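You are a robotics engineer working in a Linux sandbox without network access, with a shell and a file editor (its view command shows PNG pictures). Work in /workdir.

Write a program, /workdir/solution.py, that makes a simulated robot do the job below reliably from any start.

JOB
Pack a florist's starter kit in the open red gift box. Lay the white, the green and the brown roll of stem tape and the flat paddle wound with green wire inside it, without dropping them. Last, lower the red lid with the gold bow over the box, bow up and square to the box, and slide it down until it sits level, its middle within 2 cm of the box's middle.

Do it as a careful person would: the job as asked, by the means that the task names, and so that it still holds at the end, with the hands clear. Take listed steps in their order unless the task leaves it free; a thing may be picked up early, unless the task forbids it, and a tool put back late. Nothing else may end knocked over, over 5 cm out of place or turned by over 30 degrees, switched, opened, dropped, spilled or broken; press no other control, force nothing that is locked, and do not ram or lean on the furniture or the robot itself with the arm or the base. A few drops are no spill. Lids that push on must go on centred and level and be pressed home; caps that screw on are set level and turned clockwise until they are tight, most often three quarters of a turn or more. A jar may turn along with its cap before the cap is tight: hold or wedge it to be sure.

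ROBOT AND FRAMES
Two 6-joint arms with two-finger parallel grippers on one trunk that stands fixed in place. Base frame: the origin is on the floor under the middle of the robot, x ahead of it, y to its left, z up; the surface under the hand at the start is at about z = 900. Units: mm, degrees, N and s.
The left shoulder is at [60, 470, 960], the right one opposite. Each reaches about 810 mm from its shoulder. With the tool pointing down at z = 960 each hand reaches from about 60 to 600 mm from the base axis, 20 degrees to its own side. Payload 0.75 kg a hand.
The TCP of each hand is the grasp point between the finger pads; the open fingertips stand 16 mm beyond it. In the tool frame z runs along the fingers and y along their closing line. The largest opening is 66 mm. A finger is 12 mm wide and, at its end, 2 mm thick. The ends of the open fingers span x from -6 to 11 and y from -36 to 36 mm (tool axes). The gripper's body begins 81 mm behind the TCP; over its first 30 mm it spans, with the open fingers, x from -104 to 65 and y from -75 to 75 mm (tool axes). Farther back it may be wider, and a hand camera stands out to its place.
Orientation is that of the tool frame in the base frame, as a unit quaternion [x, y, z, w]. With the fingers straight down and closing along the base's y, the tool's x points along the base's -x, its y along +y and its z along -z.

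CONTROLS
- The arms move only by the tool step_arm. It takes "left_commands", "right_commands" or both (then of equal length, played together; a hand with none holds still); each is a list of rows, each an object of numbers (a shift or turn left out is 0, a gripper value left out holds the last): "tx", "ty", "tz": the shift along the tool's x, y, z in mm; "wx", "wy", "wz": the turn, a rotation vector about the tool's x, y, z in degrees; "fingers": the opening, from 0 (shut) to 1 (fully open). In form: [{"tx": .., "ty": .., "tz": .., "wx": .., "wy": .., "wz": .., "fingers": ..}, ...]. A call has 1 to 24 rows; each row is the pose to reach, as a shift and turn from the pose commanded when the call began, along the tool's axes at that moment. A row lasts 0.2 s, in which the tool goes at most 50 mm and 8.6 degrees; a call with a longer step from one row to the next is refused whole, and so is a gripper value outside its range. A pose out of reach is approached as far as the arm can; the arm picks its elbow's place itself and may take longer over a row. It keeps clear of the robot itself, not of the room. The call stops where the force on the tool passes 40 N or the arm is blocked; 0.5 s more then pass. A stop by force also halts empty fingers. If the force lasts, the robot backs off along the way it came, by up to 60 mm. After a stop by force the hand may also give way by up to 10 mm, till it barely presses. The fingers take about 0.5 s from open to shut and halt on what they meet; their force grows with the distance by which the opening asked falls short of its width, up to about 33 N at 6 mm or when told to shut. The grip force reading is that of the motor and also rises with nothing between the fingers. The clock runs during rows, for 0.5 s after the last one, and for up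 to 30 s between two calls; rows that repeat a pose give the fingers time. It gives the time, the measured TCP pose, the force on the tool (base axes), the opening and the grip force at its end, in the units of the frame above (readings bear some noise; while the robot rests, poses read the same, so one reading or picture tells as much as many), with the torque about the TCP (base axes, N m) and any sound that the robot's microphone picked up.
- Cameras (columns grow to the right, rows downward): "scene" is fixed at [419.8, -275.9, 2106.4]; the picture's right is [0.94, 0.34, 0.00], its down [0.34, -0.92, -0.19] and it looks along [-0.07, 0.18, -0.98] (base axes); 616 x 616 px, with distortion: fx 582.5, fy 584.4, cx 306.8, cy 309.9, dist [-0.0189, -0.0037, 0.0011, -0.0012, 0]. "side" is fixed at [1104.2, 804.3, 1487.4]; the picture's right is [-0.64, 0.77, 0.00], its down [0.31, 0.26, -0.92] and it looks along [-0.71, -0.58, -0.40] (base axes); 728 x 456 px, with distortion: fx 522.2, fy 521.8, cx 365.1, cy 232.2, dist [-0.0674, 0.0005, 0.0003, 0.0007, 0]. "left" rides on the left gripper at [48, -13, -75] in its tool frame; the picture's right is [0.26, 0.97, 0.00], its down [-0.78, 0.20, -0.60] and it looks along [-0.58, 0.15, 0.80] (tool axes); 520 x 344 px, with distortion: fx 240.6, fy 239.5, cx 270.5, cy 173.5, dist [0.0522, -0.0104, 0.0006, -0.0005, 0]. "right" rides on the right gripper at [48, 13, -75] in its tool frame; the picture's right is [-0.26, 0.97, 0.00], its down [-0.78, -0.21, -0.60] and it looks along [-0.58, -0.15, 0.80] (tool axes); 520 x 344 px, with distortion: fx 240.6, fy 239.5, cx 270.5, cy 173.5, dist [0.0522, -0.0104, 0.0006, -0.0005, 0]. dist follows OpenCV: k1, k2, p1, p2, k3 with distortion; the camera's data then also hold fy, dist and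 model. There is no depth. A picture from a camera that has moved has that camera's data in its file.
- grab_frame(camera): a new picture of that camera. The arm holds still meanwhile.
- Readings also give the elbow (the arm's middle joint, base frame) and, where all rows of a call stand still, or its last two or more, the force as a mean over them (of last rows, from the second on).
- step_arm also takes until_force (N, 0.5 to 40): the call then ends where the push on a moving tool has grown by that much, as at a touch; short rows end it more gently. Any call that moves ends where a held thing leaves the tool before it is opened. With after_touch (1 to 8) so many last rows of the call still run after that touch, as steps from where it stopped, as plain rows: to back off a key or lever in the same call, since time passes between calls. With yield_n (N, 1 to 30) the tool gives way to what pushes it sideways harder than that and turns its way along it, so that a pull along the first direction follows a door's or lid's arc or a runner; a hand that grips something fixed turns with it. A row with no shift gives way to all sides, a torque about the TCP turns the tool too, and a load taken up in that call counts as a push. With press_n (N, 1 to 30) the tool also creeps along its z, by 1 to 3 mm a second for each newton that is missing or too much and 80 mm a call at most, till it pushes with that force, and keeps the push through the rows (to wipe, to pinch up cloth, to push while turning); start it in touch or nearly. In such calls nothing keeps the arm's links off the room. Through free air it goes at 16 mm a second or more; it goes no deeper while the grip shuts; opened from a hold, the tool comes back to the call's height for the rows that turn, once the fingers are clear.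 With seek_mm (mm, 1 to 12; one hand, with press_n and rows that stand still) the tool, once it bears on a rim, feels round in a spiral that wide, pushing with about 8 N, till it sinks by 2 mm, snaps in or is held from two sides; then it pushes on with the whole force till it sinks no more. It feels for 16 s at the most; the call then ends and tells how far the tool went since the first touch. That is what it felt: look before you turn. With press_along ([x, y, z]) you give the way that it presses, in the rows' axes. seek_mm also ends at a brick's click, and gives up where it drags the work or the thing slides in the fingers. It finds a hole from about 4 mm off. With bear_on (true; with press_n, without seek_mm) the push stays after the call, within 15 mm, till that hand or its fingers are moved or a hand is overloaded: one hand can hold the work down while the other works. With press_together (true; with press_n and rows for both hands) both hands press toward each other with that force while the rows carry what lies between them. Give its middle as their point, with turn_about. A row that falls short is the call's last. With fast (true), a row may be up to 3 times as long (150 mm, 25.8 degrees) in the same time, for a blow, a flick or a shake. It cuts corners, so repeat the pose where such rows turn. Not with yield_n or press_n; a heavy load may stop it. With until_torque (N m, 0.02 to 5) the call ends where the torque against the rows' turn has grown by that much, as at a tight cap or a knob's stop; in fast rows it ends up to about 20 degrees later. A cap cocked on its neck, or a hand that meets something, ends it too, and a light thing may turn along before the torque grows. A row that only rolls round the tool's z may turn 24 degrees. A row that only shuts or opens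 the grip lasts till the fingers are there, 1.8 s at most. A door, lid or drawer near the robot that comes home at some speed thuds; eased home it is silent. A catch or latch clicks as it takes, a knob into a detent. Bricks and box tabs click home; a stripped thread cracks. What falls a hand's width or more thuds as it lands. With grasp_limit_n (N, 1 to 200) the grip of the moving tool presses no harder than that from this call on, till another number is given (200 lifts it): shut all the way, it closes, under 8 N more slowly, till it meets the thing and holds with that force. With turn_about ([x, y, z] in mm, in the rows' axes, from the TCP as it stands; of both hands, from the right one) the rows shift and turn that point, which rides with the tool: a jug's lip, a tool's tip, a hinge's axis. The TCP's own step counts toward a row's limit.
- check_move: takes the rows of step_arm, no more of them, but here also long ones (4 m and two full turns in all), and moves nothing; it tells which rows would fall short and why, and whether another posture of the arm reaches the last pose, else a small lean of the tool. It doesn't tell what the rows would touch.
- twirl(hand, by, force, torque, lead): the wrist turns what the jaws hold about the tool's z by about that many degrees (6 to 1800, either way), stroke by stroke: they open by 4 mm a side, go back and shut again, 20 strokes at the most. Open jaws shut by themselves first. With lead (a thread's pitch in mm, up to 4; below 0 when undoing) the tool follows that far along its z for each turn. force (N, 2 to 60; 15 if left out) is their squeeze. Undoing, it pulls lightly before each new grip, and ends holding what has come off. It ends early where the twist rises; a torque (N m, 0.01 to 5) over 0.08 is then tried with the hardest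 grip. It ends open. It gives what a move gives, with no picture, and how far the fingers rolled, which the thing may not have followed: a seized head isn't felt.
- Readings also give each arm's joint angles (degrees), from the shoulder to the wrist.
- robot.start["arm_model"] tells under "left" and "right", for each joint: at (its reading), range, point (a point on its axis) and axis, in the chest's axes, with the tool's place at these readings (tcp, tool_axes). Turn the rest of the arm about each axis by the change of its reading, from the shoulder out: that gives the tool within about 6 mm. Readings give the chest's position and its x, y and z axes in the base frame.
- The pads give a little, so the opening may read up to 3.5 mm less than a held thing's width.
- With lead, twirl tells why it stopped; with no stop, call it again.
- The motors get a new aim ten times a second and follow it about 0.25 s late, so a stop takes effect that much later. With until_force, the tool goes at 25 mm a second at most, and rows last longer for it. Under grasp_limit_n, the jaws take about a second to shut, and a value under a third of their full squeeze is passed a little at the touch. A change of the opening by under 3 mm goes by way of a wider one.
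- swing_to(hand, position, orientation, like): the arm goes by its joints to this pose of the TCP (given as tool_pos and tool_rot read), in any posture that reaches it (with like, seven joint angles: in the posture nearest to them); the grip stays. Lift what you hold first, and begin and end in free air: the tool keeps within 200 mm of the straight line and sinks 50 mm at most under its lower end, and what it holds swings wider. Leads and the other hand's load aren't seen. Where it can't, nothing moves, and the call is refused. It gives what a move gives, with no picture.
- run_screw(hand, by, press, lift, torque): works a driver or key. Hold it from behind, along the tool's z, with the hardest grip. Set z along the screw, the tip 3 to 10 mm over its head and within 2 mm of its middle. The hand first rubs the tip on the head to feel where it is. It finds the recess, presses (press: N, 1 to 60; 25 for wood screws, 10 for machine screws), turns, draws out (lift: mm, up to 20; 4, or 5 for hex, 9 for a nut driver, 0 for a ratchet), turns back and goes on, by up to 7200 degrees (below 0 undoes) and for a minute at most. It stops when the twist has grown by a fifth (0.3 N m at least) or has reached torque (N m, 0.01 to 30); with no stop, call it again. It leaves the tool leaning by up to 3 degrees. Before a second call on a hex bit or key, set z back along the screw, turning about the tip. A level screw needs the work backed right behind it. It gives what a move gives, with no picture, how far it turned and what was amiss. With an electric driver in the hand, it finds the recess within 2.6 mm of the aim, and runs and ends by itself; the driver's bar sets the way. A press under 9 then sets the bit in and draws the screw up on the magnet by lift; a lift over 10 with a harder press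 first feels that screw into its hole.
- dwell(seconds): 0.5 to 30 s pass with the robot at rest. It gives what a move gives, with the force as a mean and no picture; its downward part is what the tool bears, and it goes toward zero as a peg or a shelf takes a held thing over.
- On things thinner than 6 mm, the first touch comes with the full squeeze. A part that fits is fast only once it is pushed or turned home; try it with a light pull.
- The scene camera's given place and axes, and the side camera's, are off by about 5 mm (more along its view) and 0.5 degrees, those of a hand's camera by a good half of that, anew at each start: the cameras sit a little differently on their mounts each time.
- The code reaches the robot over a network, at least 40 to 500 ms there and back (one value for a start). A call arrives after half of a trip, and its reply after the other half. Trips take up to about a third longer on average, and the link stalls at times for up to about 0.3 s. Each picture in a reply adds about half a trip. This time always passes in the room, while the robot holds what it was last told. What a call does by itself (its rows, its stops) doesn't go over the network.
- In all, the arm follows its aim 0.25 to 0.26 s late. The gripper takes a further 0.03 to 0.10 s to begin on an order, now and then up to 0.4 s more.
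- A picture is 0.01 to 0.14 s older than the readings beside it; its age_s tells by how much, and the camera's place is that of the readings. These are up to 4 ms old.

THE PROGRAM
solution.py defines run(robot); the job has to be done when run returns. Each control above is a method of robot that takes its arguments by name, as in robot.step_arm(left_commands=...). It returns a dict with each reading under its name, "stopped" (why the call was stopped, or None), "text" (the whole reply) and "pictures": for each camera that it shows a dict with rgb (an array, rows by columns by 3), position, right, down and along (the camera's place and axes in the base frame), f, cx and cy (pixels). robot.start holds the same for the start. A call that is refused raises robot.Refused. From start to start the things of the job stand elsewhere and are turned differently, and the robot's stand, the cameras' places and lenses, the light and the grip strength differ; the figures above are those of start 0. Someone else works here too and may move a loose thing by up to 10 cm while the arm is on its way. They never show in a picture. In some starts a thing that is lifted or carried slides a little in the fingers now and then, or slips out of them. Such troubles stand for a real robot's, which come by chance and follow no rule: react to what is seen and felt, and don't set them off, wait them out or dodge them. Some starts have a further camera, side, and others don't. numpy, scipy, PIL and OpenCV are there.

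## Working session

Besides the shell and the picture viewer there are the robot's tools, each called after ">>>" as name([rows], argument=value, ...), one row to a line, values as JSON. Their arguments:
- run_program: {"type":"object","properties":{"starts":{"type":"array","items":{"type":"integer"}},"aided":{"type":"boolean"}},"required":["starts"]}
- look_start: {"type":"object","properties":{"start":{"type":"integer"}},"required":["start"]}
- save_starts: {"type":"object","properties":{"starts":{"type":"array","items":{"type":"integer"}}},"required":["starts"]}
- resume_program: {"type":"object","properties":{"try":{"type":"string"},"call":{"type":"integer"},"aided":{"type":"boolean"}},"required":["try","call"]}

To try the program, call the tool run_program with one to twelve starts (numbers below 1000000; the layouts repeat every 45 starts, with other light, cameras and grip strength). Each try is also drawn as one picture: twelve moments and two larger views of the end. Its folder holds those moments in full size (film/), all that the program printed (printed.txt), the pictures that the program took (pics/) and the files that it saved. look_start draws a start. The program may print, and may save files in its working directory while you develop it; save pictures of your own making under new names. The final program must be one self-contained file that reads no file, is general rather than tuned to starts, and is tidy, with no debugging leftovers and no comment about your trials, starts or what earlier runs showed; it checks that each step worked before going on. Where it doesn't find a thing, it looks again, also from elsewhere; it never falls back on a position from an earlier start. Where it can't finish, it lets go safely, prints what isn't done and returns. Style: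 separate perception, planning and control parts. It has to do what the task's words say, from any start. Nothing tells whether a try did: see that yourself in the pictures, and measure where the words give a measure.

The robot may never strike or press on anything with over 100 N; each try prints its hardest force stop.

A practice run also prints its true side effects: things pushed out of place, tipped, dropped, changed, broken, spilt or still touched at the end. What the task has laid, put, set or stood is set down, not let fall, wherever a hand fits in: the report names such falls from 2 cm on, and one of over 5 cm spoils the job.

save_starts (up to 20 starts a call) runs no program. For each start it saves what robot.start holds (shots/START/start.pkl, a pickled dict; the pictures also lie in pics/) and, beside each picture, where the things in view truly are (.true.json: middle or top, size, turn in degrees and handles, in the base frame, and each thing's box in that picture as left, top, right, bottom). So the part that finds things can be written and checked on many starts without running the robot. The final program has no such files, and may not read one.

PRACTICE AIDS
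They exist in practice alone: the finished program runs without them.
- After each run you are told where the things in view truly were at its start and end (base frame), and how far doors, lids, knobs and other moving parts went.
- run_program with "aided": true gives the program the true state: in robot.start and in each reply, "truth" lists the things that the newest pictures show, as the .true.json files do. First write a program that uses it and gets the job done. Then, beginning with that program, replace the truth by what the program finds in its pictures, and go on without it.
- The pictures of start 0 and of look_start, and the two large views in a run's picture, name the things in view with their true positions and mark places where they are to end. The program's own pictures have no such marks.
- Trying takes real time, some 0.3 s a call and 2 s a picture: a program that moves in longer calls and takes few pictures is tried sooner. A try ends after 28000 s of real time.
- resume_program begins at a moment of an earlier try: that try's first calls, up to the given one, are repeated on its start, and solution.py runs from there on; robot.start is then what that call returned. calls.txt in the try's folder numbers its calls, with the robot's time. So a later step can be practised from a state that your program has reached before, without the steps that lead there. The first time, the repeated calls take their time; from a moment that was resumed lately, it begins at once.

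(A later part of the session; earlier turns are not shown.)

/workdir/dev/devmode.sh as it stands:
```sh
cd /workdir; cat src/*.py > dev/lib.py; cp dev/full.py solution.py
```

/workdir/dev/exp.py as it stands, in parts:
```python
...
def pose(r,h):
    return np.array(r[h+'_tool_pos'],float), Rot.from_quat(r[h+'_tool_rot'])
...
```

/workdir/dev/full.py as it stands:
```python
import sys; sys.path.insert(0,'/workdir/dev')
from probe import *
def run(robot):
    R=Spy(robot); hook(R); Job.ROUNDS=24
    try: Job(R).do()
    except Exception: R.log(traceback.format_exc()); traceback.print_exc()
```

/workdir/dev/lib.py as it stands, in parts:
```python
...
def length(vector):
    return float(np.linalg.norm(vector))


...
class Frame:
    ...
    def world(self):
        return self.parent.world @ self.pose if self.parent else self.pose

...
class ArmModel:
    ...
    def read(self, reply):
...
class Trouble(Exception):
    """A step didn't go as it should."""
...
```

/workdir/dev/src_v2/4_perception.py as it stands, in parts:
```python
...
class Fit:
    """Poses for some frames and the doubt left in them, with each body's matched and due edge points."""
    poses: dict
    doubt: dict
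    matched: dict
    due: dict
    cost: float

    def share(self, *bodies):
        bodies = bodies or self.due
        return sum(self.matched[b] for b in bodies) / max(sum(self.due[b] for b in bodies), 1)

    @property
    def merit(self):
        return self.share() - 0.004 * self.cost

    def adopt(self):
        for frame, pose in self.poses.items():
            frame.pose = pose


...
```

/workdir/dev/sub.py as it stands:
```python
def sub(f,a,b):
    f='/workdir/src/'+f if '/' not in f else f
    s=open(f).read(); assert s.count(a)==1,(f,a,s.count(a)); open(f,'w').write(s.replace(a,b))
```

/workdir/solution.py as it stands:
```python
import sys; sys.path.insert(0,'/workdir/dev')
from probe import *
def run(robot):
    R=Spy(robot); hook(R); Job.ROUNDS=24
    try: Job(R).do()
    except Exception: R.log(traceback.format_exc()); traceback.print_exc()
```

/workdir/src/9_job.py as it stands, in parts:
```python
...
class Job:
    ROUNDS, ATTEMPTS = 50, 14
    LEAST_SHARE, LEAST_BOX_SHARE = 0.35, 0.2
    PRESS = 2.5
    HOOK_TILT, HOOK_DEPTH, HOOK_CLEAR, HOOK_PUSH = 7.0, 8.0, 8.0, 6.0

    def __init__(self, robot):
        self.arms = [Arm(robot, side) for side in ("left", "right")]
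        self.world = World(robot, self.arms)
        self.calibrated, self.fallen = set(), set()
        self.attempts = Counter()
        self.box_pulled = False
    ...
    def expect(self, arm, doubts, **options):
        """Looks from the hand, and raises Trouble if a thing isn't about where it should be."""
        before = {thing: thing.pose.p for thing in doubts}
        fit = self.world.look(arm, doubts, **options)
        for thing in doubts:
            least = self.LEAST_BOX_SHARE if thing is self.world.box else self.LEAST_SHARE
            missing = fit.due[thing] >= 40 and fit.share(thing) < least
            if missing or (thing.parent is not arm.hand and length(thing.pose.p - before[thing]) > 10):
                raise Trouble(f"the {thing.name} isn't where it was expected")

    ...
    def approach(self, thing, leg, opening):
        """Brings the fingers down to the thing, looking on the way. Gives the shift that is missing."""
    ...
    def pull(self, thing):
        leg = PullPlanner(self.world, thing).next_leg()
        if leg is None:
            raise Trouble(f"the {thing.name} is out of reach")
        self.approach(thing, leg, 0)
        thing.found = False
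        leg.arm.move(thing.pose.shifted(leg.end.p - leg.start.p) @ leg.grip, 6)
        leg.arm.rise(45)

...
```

View /tmp/m.png

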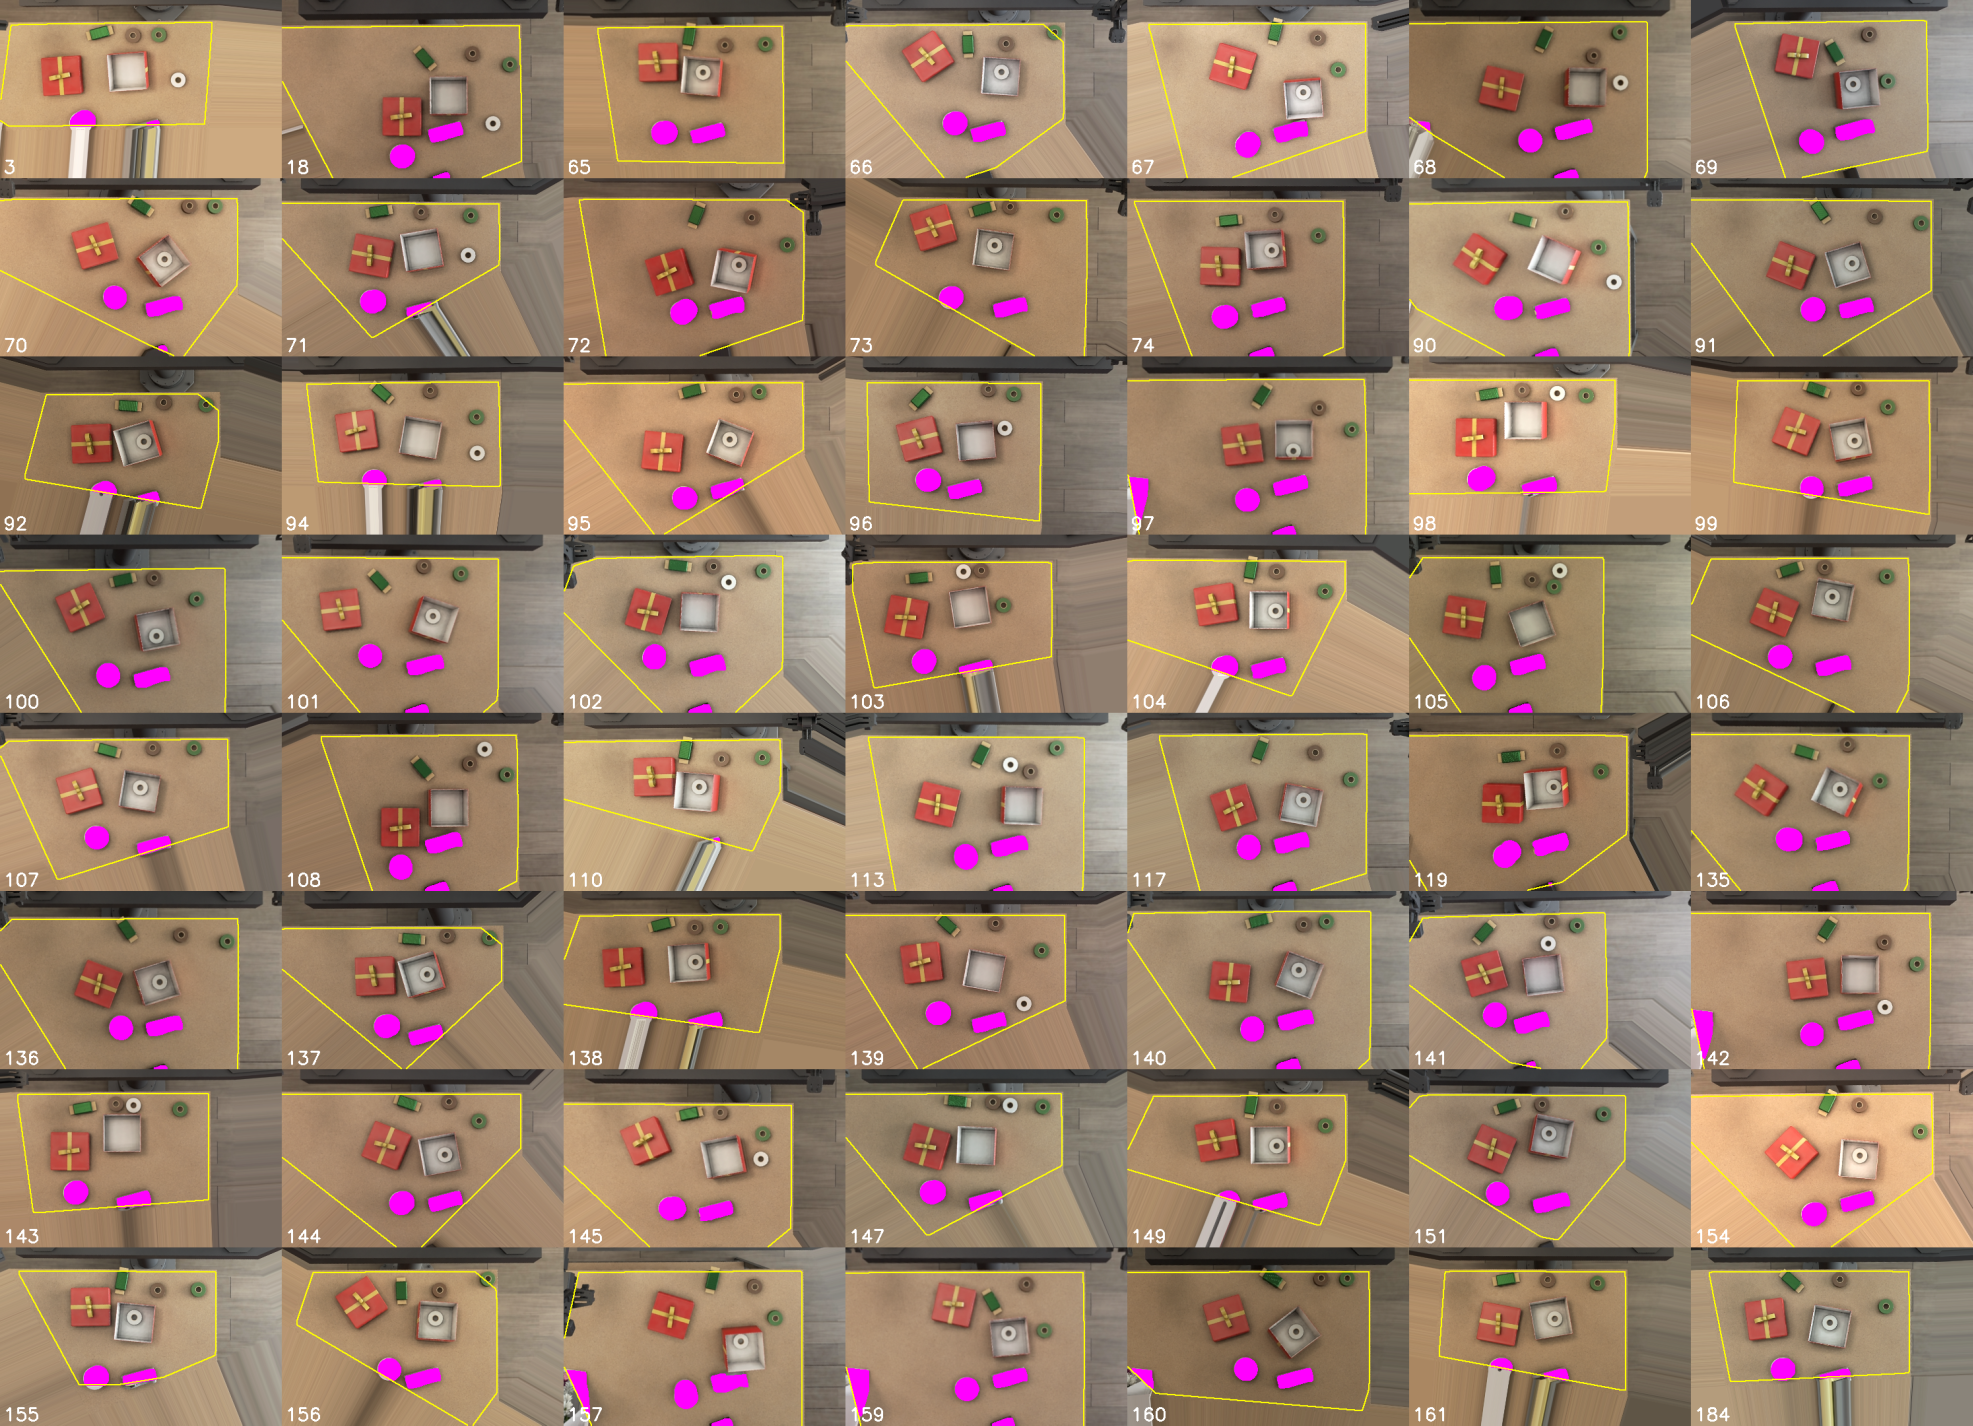

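>>> run_program(starts=[145,190,146,148,150,152,153,158,162,163,164,180], aided=true)

```text
start 145: the program ran to its end; ended at 329 s after 163 calls; force stops 0; side effects: none; picture: runs/023_start145/film.png
truly, at the start (base frame, mm): stem tape middle [567.0, 257.0, 906.0], turned -41.0 degrees; gift box top [590.0, 75.0, 904.0], turned -80.0 degrees; stem tape middle [453.0, 265.0, 906.0], turned -99.0 degrees; stem tape middle [358.0, 73.0, 906.0], turned 141.0 degrees; paddle of florist wire middle [365.0, -68.0, 909.0], turned 103.0 degrees; box lid middle [490.0, -260.0, 926.0], turned -67.0 degrees; gift box middle [590.0, 75.0, 936.0], turned -80.0 degrees
truly, at the end (base frame, mm): stem tape middle [546.0, 70.0, 910.0], turned -91.0 degrees; gift box top [548.0, 49.0, 904.0], turned -79.0 degrees; stem tape middle [547.0, 63.0, 923.0], turned -149.0 degrees; stem tape middle [557.0, 65.0, 936.0], turned 145.0 degrees; paddle of florist wire middle [553.0, 64.0, 952.0], turned 145.0 degrees; box lid middle [547.0, 50.0, 972.0], turned -79.0 degrees; gift box middle [548.0, 49.0, 936.0], turned -79.0 degrees
The kit is in the box and the lid is on.

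start 190: the program ran to its end; ended at 293 s after 152 calls; force stops 0; side effects: none; picture: runs/023_start190/film.png
truly, at the start (base frame, mm): stem tape middle [567.0, 257.0, 906.0], turned -41.0 degrees; gift box top [590.0, 75.0, 904.0], turned -80.0 degrees; stem tape middle [453.0, 265.0, 906.0], turned -99.0 degrees; stem tape middle [358.0, 73.0, 906.0], turned 141.0 degrees; paddle of florist wire middle [365.0, -68.0, 909.0], turned 103.0 degrees; box lid middle [490.0, -260.0, 926.0], turned -67.0 degrees; gift box middle [590.0, 75.0, 936.0], turned -80.0 degrees
truly, at the end (base frame, mm): stem tape middle [589.0, 95.0, 910.0], turned -88.0 degrees; stem tape middle [595.0, 95.0, 923.0], turned -133.0 degrees; stem tape middle [598.0, 102.0, 936.0], turned 176.0 degrees; paddle of florist wire middle [595.0, 90.0, 952.0], turned 145.0 degrees; box lid middle [591.0, 76.0, 972.0], turned -79.0 degrees; gift box middle [591.0, 76.0, 936.0], turned -80.0 degrees
The kit is in the box and the lid is on.

start 146: the program ran to its end; ended at 341 s after 171 calls; force stops 0; side effects: none; picture: runs/023_start146/film.png
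truly, at the start (base frame, mm): stem tape middle [461.0, 246.0, 906.0], turned -140.0 degrees; gift box top [553.0, 39.0, 904.0], turned -108.0 degrees; stem tape middle [340.0, 170.0, 906.0], turned -53.0 degrees; stem tape middle [307.0, 3.0, 906.0], turned 171.0 degrees; paddle of florist wire middle [376.0, -198.0, 909.0], turned -137.0 degrees; box lid middle [509.0, -372.0, 926.0], turned -173.0 degrees; gift box middle [553.0, 39.0, 936.0], turned -108.0 degrees
truly, at the end (base frame, mm): stem tape middle [534.0, 47.0, 910.0], turned -128.0 degrees; gift box top [553.0, 43.0, 904.0], turned -109.0 degrees; stem tape middle [533.0, 49.0, 923.0], turned -26.0 degrees; stem tape middle [534.0, 47.0, 936.0], turned -149.0 degrees; paddle of florist wire middle [542.0, 48.0, 952.0], turned -63.0 degrees; box lid middle [554.0, 44.0, 972.0], turned -19.0 degrees; gift box middle [553.0, 43.0, 936.0], turned -109.0 degrees
The kit is in the box and the lid is on.

start 148: the program ran to its end; ended at 381 s after 175 calls; force stops 0; side effects: none; picture: runs/023_start148/film.png
truly, at the start (base frame, mm): stem tape middle [574.0, 82.0, 906.0], turned -68.0 degrees; gift box top [471.0, -75.0, 904.0], turned 99.0 degrees; stem tape middle [463.0, 77.0, 906.0], turned 51.0 degrees; stem tape middle [307.0, -23.0, 906.0], turned 112.0 degrees; paddle of florist wire middle [341.0, -305.0, 909.0], turned -85.0 degrees; box lid middle [516.0, -358.0, 926.0], turned 79.0 degrees; gift box middle [471.0, -75.0, 936.0], turned 99.0 degrees
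truly, at the end (base frame, mm): stem tape middle [450.0, -64.0, 910.0], turned -86.0 degrees; gift box top [472.0, -70.0, 904.0], turned 100.0 degrees; stem tape middle [457.0, -62.0, 923.0], turned -73.0 degrees; stem tape middle [457.0, -58.0, 936.0], turned 70.0 degrees; paddle of florist wire middle [454.0, -58.0, 952.0], turned -125.0 degrees; box lid middle [471.0, -70.0, 972.0], turned 10.0 degrees; gift box middle [472.0, -70.0, 936.0], turned 100.0 degrees
The kit is in the box and the lid is on.

start 150: the program ran to its end; ended at 289 s after 153 calls; force stops 0; side effects: none; picture: runs/023_start150/film.png
truly, at the start (base frame, mm): stem tape middle [532.0, 183.0, 906.0], turned 120.0 degrees; gift box top [567.0, -80.0, 904.0], turned -160.0 degrees; stem tape middle [403.0, 25.0, 906.0], turned -149.0 degrees; stem tape middle [372.0, -75.0, 906.0], turned -3.0 degrees; paddle of florist wire middle [350.0, -239.0, 909.0], turned 5.0 degrees; box lid middle [540.0, -378.0, 926.0], turned -9.0 degrees; gift box middle [567.0, -80.0, 936.0], turned -160.0 degrees
truly, at the end (base frame, mm): stem tape middle [547.0, -81.0, 910.0], turned 2.0 degrees; stem tape middle [553.0, -81.0, 923.0], turned 170.0 degrees; stem tape middle [554.0, -77.0, 936.0], turned -22.0 degrees; paddle of florist wire middle [562.0, -80.0, 952.0], turned 35.0 degrees; box lid middle [567.0, -79.0, 972.0], turned 20.0 degrees; gift box middle [567.0, -79.0, 936.0], turned -160.0 degrees
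The kit is in the box and the lid is on.

start 152: the program ran to its end; ended at 328 s after 150 calls; force stops 0; side effects: none; picture: runs/023_start152/film.png
truly, at the start (base frame, mm): stem tape middle [562.0, 201.0, 906.0], turned -87.0 degrees; gift box top [510.0, -4.0, 904.0], turned 170.0 degrees; stem tape middle [311.0, 239.0, 906.0], turned -156.0 degrees; stem tape middle [310.0, 52.0, 906.0], turned -77.0 degrees; paddle of florist wire middle [319.0, -153.0, 909.0], turned 75.0 degrees; box lid middle [504.0, -279.0, 926.0], turned 16.0 degrees; gift box middle [510.0, -4.0, 936.0], turned 170.0 degrees
truly, at the end (base frame, mm): stem tape middle [492.0, -7.0, 910.0], turned -73.0 degrees; gift box top [512.0, -9.0, 904.0], turned 170.0 degrees; stem tape middle [496.0, -9.0, 923.0], turned -124.0 degrees; stem tape middle [496.0, -15.0, 936.0], turned -44.0 degrees; paddle of florist wire middle [498.0, -20.0, 952.0], turned 35.0 degrees; box lid middle [512.0, -10.0, 972.0], turned 80.0 degrees; gift box middle [512.0, -9.0, 936.0], turned 170.0 degrees
The kit is in the box and the lid is on.

start 153: the program ran to its end; ended at 417 s after 208 calls; force stops 0; side effects: none; picture: runs/023_start153/film.png
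truly, at the start (base frame, mm): stem tape middle [715.0, 318.0, 906.0], turned 24.0 degrees; gift box top [595.0, 120.0, 904.0], turned -90.0 degrees; stem tape middle [449.0, 397.0, 906.0], turned 115.0 degrees; stem tape middle [399.0, 229.0, 906.0], turned -72.0 degrees; paddle of florist wire middle [418.0, 14.0, 909.0], turned 41.0 degrees; box lid middle [681.0, -89.0, 926.0], turned 89.0 degrees; gift box middle [595.0, 120.0, 936.0], turned -90.0 degrees
truly, at the end (base frame, mm): stem tape middle [575.0, 111.0, 910.0], turned 36.0 degrees; stem tape middle [573.0, 110.0, 923.0], turned 127.0 degrees; stem tape middle [573.0, 108.0, 936.0], turned -46.0 degrees; paddle of florist wire middle [582.0, 110.0, 952.0], turned 136.0 degrees; box lid middle [596.0, 112.0, 972.0], turned -180.0 degrees; gift box middle [596.0, 112.0, 936.0], turned -89.0 degrees
truly, parts that move: leaf shine spray trigger turns from 0 (shut) to 20 (open) degrees: -0 at the start, -0 to -0 on the way, -0 at the end
The kit is in the box and the lid is on.

start 158: the program ran to its end; ended at 333 s after 173 calls; force stops 0; side effects: none; picture: runs/023_start158/film.png
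truly, at the start (base frame, mm): stem tape middle [702.0, 286.0, 906.0], turned -89.0 degrees; gift box top [570.0, 152.0, 904.0], turned 178.0 degrees; stem tape middle [314.0, 321.0, 906.0], turned -74.0 degrees; stem tape middle [420.0, 203.0, 906.0], turned -122.0 degrees; paddle of florist wire middle [346.0, -21.0, 909.0], turned 155.0 degrees; box lid middle [569.0, -214.0, 926.0], turned 166.0 degrees; gift box middle [570.0, 152.0, 936.0], turned 178.0 degrees
truly, at the end (base frame, mm): stem tape middle [551.0, 146.0, 910.0], turned -44.0 degrees; stem tape middle [551.0, 146.0, 923.0], turned -47.0 degrees; stem tape middle [552.0, 143.0, 936.0], turned -101.0 degrees; paddle of florist wire middle [559.0, 144.0, 952.0], turned 134.0 degrees; box lid middle [572.0, 147.0, 972.0], turned -2.0 degrees; gift box middle [572.0, 148.0, 936.0], turned 178.0 degrees
truly, parts that move: leaf shine spray trigger turns from 0 (shut) to 20 (open) degrees: -0 at the start, -0 to -0 on the way, -0 at the end
The kit is in the box and the lid is on.

start 162: the program ran to its end; ended at 333 s after 163 calls; force stops 0; side effects: none; picture: runs/023_start162/film.png
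truly, at the start (base frame, mm): stem tape middle [662.0, 292.0, 906.0], turned 175.0 degrees; gift box top [579.0, 138.0, 904.0], turned -101.0 degrees; stem tape middle [472.0, 374.0, 906.0], turned 166.0 degrees; stem tape middle [350.0, 214.0, 906.0], turned -59.0 degrees; paddle of florist wire middle [339.0, -35.0, 909.0], turned -21.0 degrees; box lid middle [595.0, -154.0, 926.0], turned 108.0 degrees; gift box middle [579.0, 138.0, 936.0], turned -101.0 degrees
truly, at the end (base frame, mm): stem tape middle [560.0, 150.0, 910.0], turned -165.0 degrees; gift box top [580.0, 139.0, 904.0], turned -101.0 degrees; stem tape middle [556.0, 156.0, 923.0], turned 168.0 degrees; stem tape middle [557.0, 155.0, 936.0], turned -24.0 degrees; paddle of florist wire middle [566.0, 152.0, 952.0], turned -55.0 degrees; box lid middle [580.0, 138.0, 972.0], turned 169.0 degrees; gift box middle [580.0, 139.0, 936.0], turned -101.0 degrees
truly, parts that move: leaf shine spray trigger turns from 0 (shut) to 20 (open) degrees: -0 at the start, -0 to -0 on the way, -0 at the end
The kit is in the box and the lid is on.

start 163: the program ran to its end; ended at 328 s after 152 calls; force stops 0; side effects: none; picture: runs/023_start163/film.png
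truly, at the start (base frame, mm): stem tape middle [577.0, 280.0, 906.0], turned 26.0 degrees; gift box top [495.0, 35.0, 904.0], turned -98.0 degrees; stem tape middle [336.0, 309.0, 906.0], turned -18.0 degrees; stem tape middle [301.0, 99.0, 906.0], turned 1.0 degrees; paddle of florist wire middle [313.0, -27.0, 909.0], turned -73.0 degrees; box lid middle [399.0, -244.0, 926.0], turned -162.0 degrees; gift box middle [495.0, 35.0, 936.0], turned -98.0 degrees
truly, at the end (base frame, mm): stem tape middle [477.0, 31.0, 910.0], turned 32.0 degrees; stem tape middle [483.0, 30.0, 923.0], turned 1.0 degrees; stem tape middle [482.0, 25.0, 936.0], turned 28.0 degrees; paddle of florist wire middle [483.0, 25.0, 952.0], turned -52.0 degrees; box lid middle [496.0, 31.0, 972.0], turned -7.0 degrees; gift box middle [496.0, 32.0, 936.0], turned -97.0 degrees
The kit is in the box and the lid is on.

start 164: the program ran to its end; ended at 258 s after 130 calls; force stops 0; side effects: none; picture: runs/023_start164/film.png
truly, at the start (base frame, mm): stem tape middle [611.0, 200.0, 906.0], turned -47.0 degrees; gift box top [498.0, -1.0, 904.0], turned -176.0 degrees; stem tape middle [429.0, 230.0, 906.0], turned 3.0 degrees; stem tape middle [335.0, 34.0, 906.0], turned -153.0 degrees; paddle of florist wire middle [362.0, -174.0, 909.0], turned 96.0 degrees; box lid middle [569.0, -209.0, 926.0], turned -2.0 degrees; gift box middle [498.0, -1.0, 936.0], turned -176.0 degrees
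truly, at the end (base frame, mm): stem tape middle [505.0, 19.0, 910.0], turned -93.0 degrees; gift box top [498.0, -2.0, 904.0], turned -175.0 degrees; stem tape middle [502.0, 13.0, 923.0], turned -54.0 degrees; stem tape middle [503.0, 18.0, 936.0], turned -164.0 degrees; paddle of florist wire middle [504.0, 13.0, 952.0], turned 50.0 degrees; box lid middle [498.0, -2.0, 972.0], turned 5.0 degrees; gift box middle [498.0, -2.0, 936.0], turned -175.0 degrees
The kit is in the box and the lid is on.

start 180: the program ran to its end; ended at 299 s after 152 calls; force stops 0; side effects: none; picture: runs/023_start180/film.png
truly, at the start (base frame, mm): stem tape middle [587.0, 200.0, 906.0], turned -23.0 degrees; gift box top [536.0, 28.0, 904.0], turned 156.0 degrees; stem tape middle [478.0, 215.0, 906.0], turned 2.0 degrees; stem tape middle [315.0, 67.0, 906.0], turned 165.0 degrees; paddle of florist wire middle [351.0, -126.0, 909.0], turned -106.0 degrees; box lid middle [527.0, -317.0, 926.0], turned -34.0 degrees; gift box middle [536.0, 28.0, 936.0], turned 156.0 degrees
truly, at the end (base frame, mm): stem tape middle [517.0, 34.0, 910.0], turned -33.0 degrees; gift box top [536.0, 27.0, 904.0], turned 155.0 degrees; stem tape middle [516.0, 34.0, 923.0], turned 6.0 degrees; stem tape middle [515.0, 31.0, 936.0], turned -163.0 degrees; paddle of florist wire middle [519.0, 28.0, 952.0], turned -114.0 degrees; box lid middle [536.0, 27.0, 972.0], turned 155.0 degrees; gift box middle [536.0, 27.0, 936.0], turned 155.0 degrees
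The kit is in the box and the lid is on.
```

```bash
cd /workdir/runs; sed -n 1,16p 023_start145/log.txt | cut -c1-260; grep "PLAN" 023_start145/log.txt; grep -o "box d\[[^T]*T([^)]*)" 023_start145/log.txt | awk '{print $(NF-4),$(NF-3)}' | uniq | tr '\n' ' '; echo; sed -n 1,4p 023_start190/log.txt | cut -c1-200;  grep "PLAN" 023_start190/log.txt; grep -l "PULL box" */log.txt
```

```text
[5] survey box(590.2 76.1 900.0 y9.8 t0.0)T(590 75 z900-972 y-80 t0) lid(488.2 -257.4 900.0 y113.0 t0.0)T(490 -260 z900-952 y-67 t0) white(567.8 256.1 900.0 y0.0 t0.0)T(567 257 z900-913 y-41 t0) green(454.7 263.5 900.0 y0.0 t0.0)T(453 265 z900-913 y-99 t0) bro
[7] look box:225/229 white:70/83 green:76/79 brown:17/40 paddle:22/29 c1 dh [1.3 3.0 -3.4 -0.2 -0.6 -2.5]
[11] look box:294/319 lid:165/167 brown:52/57 paddle:101/121 c5 dh [-4.1 0.4 1.0 3.1 2.5 1.8]
[13] === PLAN white roll None 0s
[13] === PULL box left lean 20 final False merit -30.0 end (559.7 98.7 900.0 y9.8 t0.0) stretch 546 511 2s
[15] look box:258/266 lid:54/58 white:31/31 c6 dh [-0.9 -2.4 1.6 0.4 0.2 -0.2] box d[-0.3 -1.5 -0.0 0.0 -0.0 0.4] (589.9 74.6 900.0 y10.2 t0.0) T(590 75 z900-972 y-80 t0)
[16]   miss [1.5 -0.7 -1.7 0.1 0.3 0.1] F [21.8 -16.2 6.4] w 0.0
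[17] look box:94/283 lid:24/39 white:26/26 c30 dh [0.0 0.0 0.0 0.0 0.0 0.0] box d[0.0 0.0 0.0 0.0 0.0 0.0] (589.9 74.6 900.0 y10.2 t0.0) T(546 49 z900-972 y-79 t0)
[18]   miss [0.3 0.9 0.0 -0.0 0.3 0.2] F [4.5 -3.5 8.6] w 0.0
[19] look box:92/282 lid:16/33 white:24/24 c31 dh [0.0 0.0 0.0 0.0 0.0 0.0] box d[0.0 0.0 0.0 0.0 0.0 0.0] (589.9 74.6 900.0 y10.2 t0.0) T(546 49 z900-972 y-79 t0)
[20]   miss [-1.4 1.5 -11.8 0.8 1.0 -0.1] F [11.1 -9.1 19.1] w 0.0
[21]   miss [-1.1 -0.8 -1.9 0.4 0.3 -0.2] F [17.3 -13.4 2.8] w 0.0
[22]   miss [-0.7 0.1 -1.2 0.1 0.4 0.1] F [-1.7 1.5 -10.0] w 0.0
[25] survey box(547.1 49.9 900.0 y10.6 t0.0)T(547 49 z900-972 y-79 t0)
[25] === PLAN white roll left lean 22 final True merit 2.3 end (543.2 70.5 903.5 y-79.4 t0.0) stretch 495 577 2s
[27] look box:71/71 white:161/161 c1 dh [-0.2 0.1 0.3 0.1 0.1 -0.0] white d[0.4 1.8 -0.0 -0.0 -0.0 -0.0] (568.1 257.9 900.0 y-30.0 t0.0) T(567 257 z900-913 y-41 t0)
[13] === PLAN white roll None 0s
[25] === PLAN white roll left lean 22 final True merit 2.3 end (543.2 70.5 903.5 y-79.4 t0.0) stretch 495 577 2s
[46] === PLAN green roll left lean 32 final True merit 3.4 end (544.6 63.5 916.6 y-79.4 t0.0) stretch 361 558 1s
[67] === PLAN brown roll left lean 32 final True merit 4.3 end (551.7 64.9 929.7 y-64.4 t0.0) stretch 409 555 7s
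[89] === PLAN paddle left lean 32 final True merit 5.2 end (551.7 64.6 942.8 y-34.3 t0.0) stretch 533 557 0s
[111] === PLAN lid right lean 0 final False merit 2.0 end (430.0 -140.0 900.0 y120.0 t0.0) stretch 515 533 2s
[132] === PLAN lid left lean 55 final True merit 4.0 end (547.2 49.1 972.1 y-79.4 t0.0) stretch 556 548 0s
T(590 75 T(546 49 T(547 49 T(547 48 T(548 50 T(548 49 
[5] survey box(592.4 77.6 900.0 y10.4 t0.0)T(590 75 z900-972 y-80 t0) lid(492.6 -256.8 900.0 y113.4 t0.0)T(490 -260 z900-952 y-67 t0) white(570.6 259.3 900.0 y-0.0 t0.0)T(567 257 z900-913 y-41 t0) gre
[7] look box:222/226 white:70/81 green:77/81 brown:40/43 paddle:20/34 c1 dh [2.9 4.2 -0.3 0.1 -0.4 -2.4]
[11] look box:293/332 lid:156/158 white:2/2 brown:34/37 paddle:99/121 c6 dh [-0.1 1.1 2.0 3.1 2.6 1.8]
[13] === PLAN white roll left lean 27 final True merit 0.8 end (588.6 98.2 903.5 y-79.6 t0.0) stretch 478 585 2s
[13] === PLAN white roll left lean 27 final True merit 0.8 end (588.6 98.2 903.5 y-79.6 t0.0) stretch 478 585 2s
[34] === PLAN green roll left lean 27 final True merit 1.2 end (595.8 99.5 916.6 y-64.7 t0.0) stretch 380 583 4s
[55] === PLAN brown roll left lean 32 final True merit 2.7 end (595.9 99.2 929.7 y-34.8 t0.0) stretch 408 566 6s
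[77] === PLAN paddle left lean 32 final True merit 3.0 end (597.4 92.3 942.8 y-34.8 t0.0) stretch 532 574 2s
[99] === PLAN lid right lean 0 final False merit -0.0 end (430.0 -140.0 900.0 y120.0 t0.0) stretch 515 530 2s
[120] === PLAN lid left lean 55 final True merit 1.4 end (592.8 77.1 972.1 y-79.7 t0.0) stretch 556 572 1s
018_start100/log.txt
018_start91/log.txt
022_start145/log.txt
023_start145/log.txt
```

```bash
cd /workdir/dev; python - <<'E'
from sub import sub
sub('9_job.py','''    LEAST_SHARE, LEAST_BOX_SHARE = 0.35, 0.2
''','')
sub('9_job.py','''            least = self.LEAST_BOX_SHARE if thing is self.world.box else self.LEAST_SHARE
            missing = fit.due[thing] >= 40 and fit.share(thing) < least
            if missing or (thing.parent is not arm.hand and length(thing.pose.p - before[thing]) > 10):
''','''            if fit.lacks(thing) or (thing.parent is not arm.hand and length(thing.pose.p - before[thing]) > 10):
''')
sub('4_perception.py','''    @property
    def merit(self):
''','''    def lacks(self, body):
        """Whether so few of a body's edges show that shade and glare can't be the reason."""
        return self.matched[body] < 0.48 * self.due[body] - 19

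    @property
    def merit(self):
''')
sub('9_job.py','''        self.approach(thing, leg, 0)
        thing.found = False
''','''        miss = self.approach(thing, leg, 0)
        thing.found = False
        if length(miss) > (7 if thing is self.world.box else 16):
            raise Trouble(f"the fingers don't get down at the {thing.name}")
''')
E
cd ..; sh dev/devmode.sh; python - <<'E'
import re,glob
rows=[]
for d in sorted(glob.glob('/workdir/runs/01[4-9]*')+glob.glob('/workdir/runs/02*')):
    try: L=open(d+'/log.txt').read().split('\n')
    except: continue
    for i,l in enumerate(L):
        if ' look ' in l:
            sh={k:(int(a),int(b)) for k,a,b in re.findall(r'(\w+):(\d+)/(\d+)',l)}
            for k in re.findall(r'(\w+) d\[',l):
                if k in sh:
                    m,du=sh[k]; margin=m-(0.48*du-19)
                    if du>=30 and margin<22 and m/du<.6: rows.append((round(margin),d[14:],l.split()[0],k,m,du))
        if 'PULL' in l and 'None' not in l:
            print(d[14:],l[:60],[x.split('miss')[1][:18] for x in L[i+1:i+9] if 'miss' in x])
for r in sorted(rows): print(*r,end=' | ')
E
```

```text
014_start18 [153] === PULL lid right lean 40 final False merit -29.5 end [' [-0.5 0.7 -0.0 -0', ' [0.1 0.4 0.3 0.1 ', ' [-2.3 -1.7 -10.2 ', ' [-2.2 -1.9 -11.8 ', ' [0.2 -0.8 -0.6 -0']
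014_start3 [85] === PULL paddle right lean 0 final False merit -8.6 end [' [-1.6 -0.9 0.3 -0', ' [-0.1 -0.8 -0.2 -', ' [-0.1 -1.7 -9.4 -', ' [-2.0 -7.4 -10.2 ', ' [-3.2 4.6 -0.8 0.']
016_start72 [98] === PULL lid right lean 15 final False merit -20.5 end  [' [-0.4 1.1 0.3 0.2', ' [0.4 -1.6 0.5 -0.', ' [-0.3 -2.3 -9.0 -', ' [-3.3 -2.5 -9.2 -', ' [-0.2 -0.0 -0.8 -']
017_start95 [114] === PULL paddle right lean 40 final False merit -24.3  [' [-0.5 0.5 0.2 -0.', ' [-0.6 0.4 1.0 0.0', ' [-1.2 -2.6 -11.8 ', ' [1.4 0.4 1.0 -0.1', ' [-2.1 1.9 -1.7 -0']
018_start100 [53] === PULL box left lean 20 final False merit -28.1 end ( [' [0.5 -0.4 -1.2 0.', ' [-1.9 -0.7 0.7 -0', ' [0.4 1.1 -0.4 0.3', ' [-0.9 0.4 -2.1 0.', ' [-0.5 -0.3 -0.7 -']
018_start91 [75] === PULL box left lean 20 final False merit -27.0 end ( [' [0.7 -0.4 -1.0 -0', ' [-0.7 -0.3 -0.6 0', ' [1.0 1.0 0.4 0.3 ', ' [-0.5 1.0 -2.2 0.', ' [0.2 -0.4 -1.4 0.']
020_start108 [149] === PULL lid right lean 40 final False merit -28.4 end [' [0.3 -0.3 0.1 0.1', ' [-0.7 -0.7 -0.0 0', ' [-1.4 -2.4 -10.3 ', ' [-1.5 -3.3 -11.0 ', ' [-0.1 -0.7 -1.5 -']
020_start117 [99] === PULL lid right lean 15 final False merit -20.6 end  [' [1.2 0.4 0.6 0.0 ', ' [0.4 -0.2 0.1 -0.', ' [-1.0 -1.0 -9.4 -', ' [-4.2 -1.6 -8.6 -', ' [-0.8 1.2 -0.6 -0']
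021_start139 [22] === PULL white roll left lean 40 final False merit -28. [' [1.1 0.9 0.2 0.1 ', ' [1.2 -0.6 0.2 -0.', ' [-0.4 0.5 -4.5 -0', ' [-1.4 -1.7 -3.7 0', ' [-0.3 -0.3 -1.6 0']
022_start145 [13] === PULL box left lean 20 final False merit -30.0 end ( [' [0.7 1.0 0.1 0.4 ', ' [-0.7 0.6 -0.3 -0', ' [-1.4 0.1 -0.6 0.', ' [-0.7 1.0 -2.9 0.', ' [-0.2 0.2 -1.2 -0']
022_start145 [89] === PULL paddle right lean 0 final False merit -17.9 en [' [0.2 -1.3 0.9 -0.', ' [-0.6 -1.3 0.5 -0', ' [-1.5 -1.4 -10.7 ', ' [-0.4 -4.7 -9.8 -', ' [-3.8 1.9 -0.6 0.']
022_start145 [102] === PULL paddle right lean 0 final False merit -20.7 e [' [-0.0 -1.1 0.2 0.', ' [0.0 -1.0 0.5 -0.', ' [-0.4 -1.2 -10.7 ', ' [-0.4 -4.5 -10.8 ', ' [-2.9 3.2 -1.1 -0']
023_start145 [13] === PULL box left lean 20 final False merit -30.0 end ( [' [1.5 -0.7 -1.7 0.', ' [0.3 0.9 0.0 -0.0', ' [-1.4 1.5 -11.8 0', ' [-1.1 -0.8 -1.9 0', ' [-0.7 0.1 -1.2 0.']
023_start153 [141] === PULL lid right lean 40 final False merit -28.5 end [' [-0.2 -0.1 0.1 0.', ' [0.8 -0.2 0.5 0.3', ' [-2.5 -0.9 -10.4 ', ' [-2.6 -1.4 -11.9 ', ' [0.6 -1.3 -0.6 -0']
023_start162 [99] === PULL lid right lean 15 final False merit -21.0 end  [' [1.0 -0.0 0.2 -0.', ' [-0.5 0.1 0.0 0.2', ' [-1.6 -0.7 -9.4 -', ' [-1.9 -2.5 -7.6 -', ' [-0.8 0.6 -0.9 -0']
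-85 019_start97 [95] brown 1 219 | -80 022_start160 [38] green 0 207 | -79 014_start3 [17] white 1 207 | -79 016_start71 [17] white 5 215 | -79 017_start92 [38] green 0 204 | -74 016_start69 [60] brown 0 194 | -73 021_start139 [18] white 0 191 | -72 017_start94 [18] white 0 190 | -72 018_start96 [40] white 1 191 | -69 022_start156 [38] green 0 183 | -68 020_start102 [17] white 3 188 | -68 022_start142 [18] white 5 191 | -67 017_start90 [18] white 0 180 | -66 016_start68 [38] white 3 183 | -66 022_start139 [18] white 6 190 | -65 016_start66 [38] green 0 176 | -63 021_start135 [39] green 5 181 | -59 020_start108 [61] green 8 180 | -46 022_start144 [82] paddle 21 180 | -38 019_start91 [155] paddle 0 118 | -31 017_start94 [56] box 3 110 | -29 017_start91 [102] paddle 14 129 | -24 023_start145 [19] box 92 282 | -23 023_start145 [17] box 94 283 | -6 018_start96 [164] box 1 54 | 3 017_start94 [189] box 3 40 | 7 019_start100 [171] box 30 87 | 9 019_start97 [43] box 21 64 | 14 016_start74 [114] box 67 149 | 14 017_start94 [217] box 26 64 | 14 020_start107 [89] box 85 187 | 14 023_start145 [149] box 30 73 | 16 014_start18 [205] box 29 66 | 16 023_start150 [139] box 32 73 | 17 020_start106 [113] box 15 35 | 17 020_start107 [131] box 15 36 | 18 019_start97 [178] box 32 69 | 18 021_start151 [116] box 47 101 | 20 020_start106 [116] box 25 49 | 20 023_start150 [136] box 41 84 | 21 016_start74 [125] box 22 42 | 21 020_start113 [134] box 23 43 | 21 021_start136 [161] box 42 83 | 21 022_start139 [155] box 97 197 | 22 018_start97 [240] box 34 65 | 
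```

```bash
cd /workdir; ls; ls runs | tail -5; wc -l src/*.py; cat dev/final.sh dev/devmode.sh
```

```text
dev
pics
runs
shots
solution.py
src
start0
v
023_start162
023_start163
023_start164
023_start180
023_start190
    6 src/0_head.py
  198 src/1_geometry.py
   79 src/2_shapes.py
  139 src/3_kinematics.py
  264 src/4_perception.py
   87 src/5_locate.py
  214 src/6_world.py
  291 src/7_planning.py
   94 src/8_control.py
  238 src/9_job.py
 1610 total
cd /workdir; cat src/*.py > dev/lib.py; cp dev/lib.py solution.py
cd /workdir; cat src/*.py > dev/lib.py; cp dev/full.py solution.py
```

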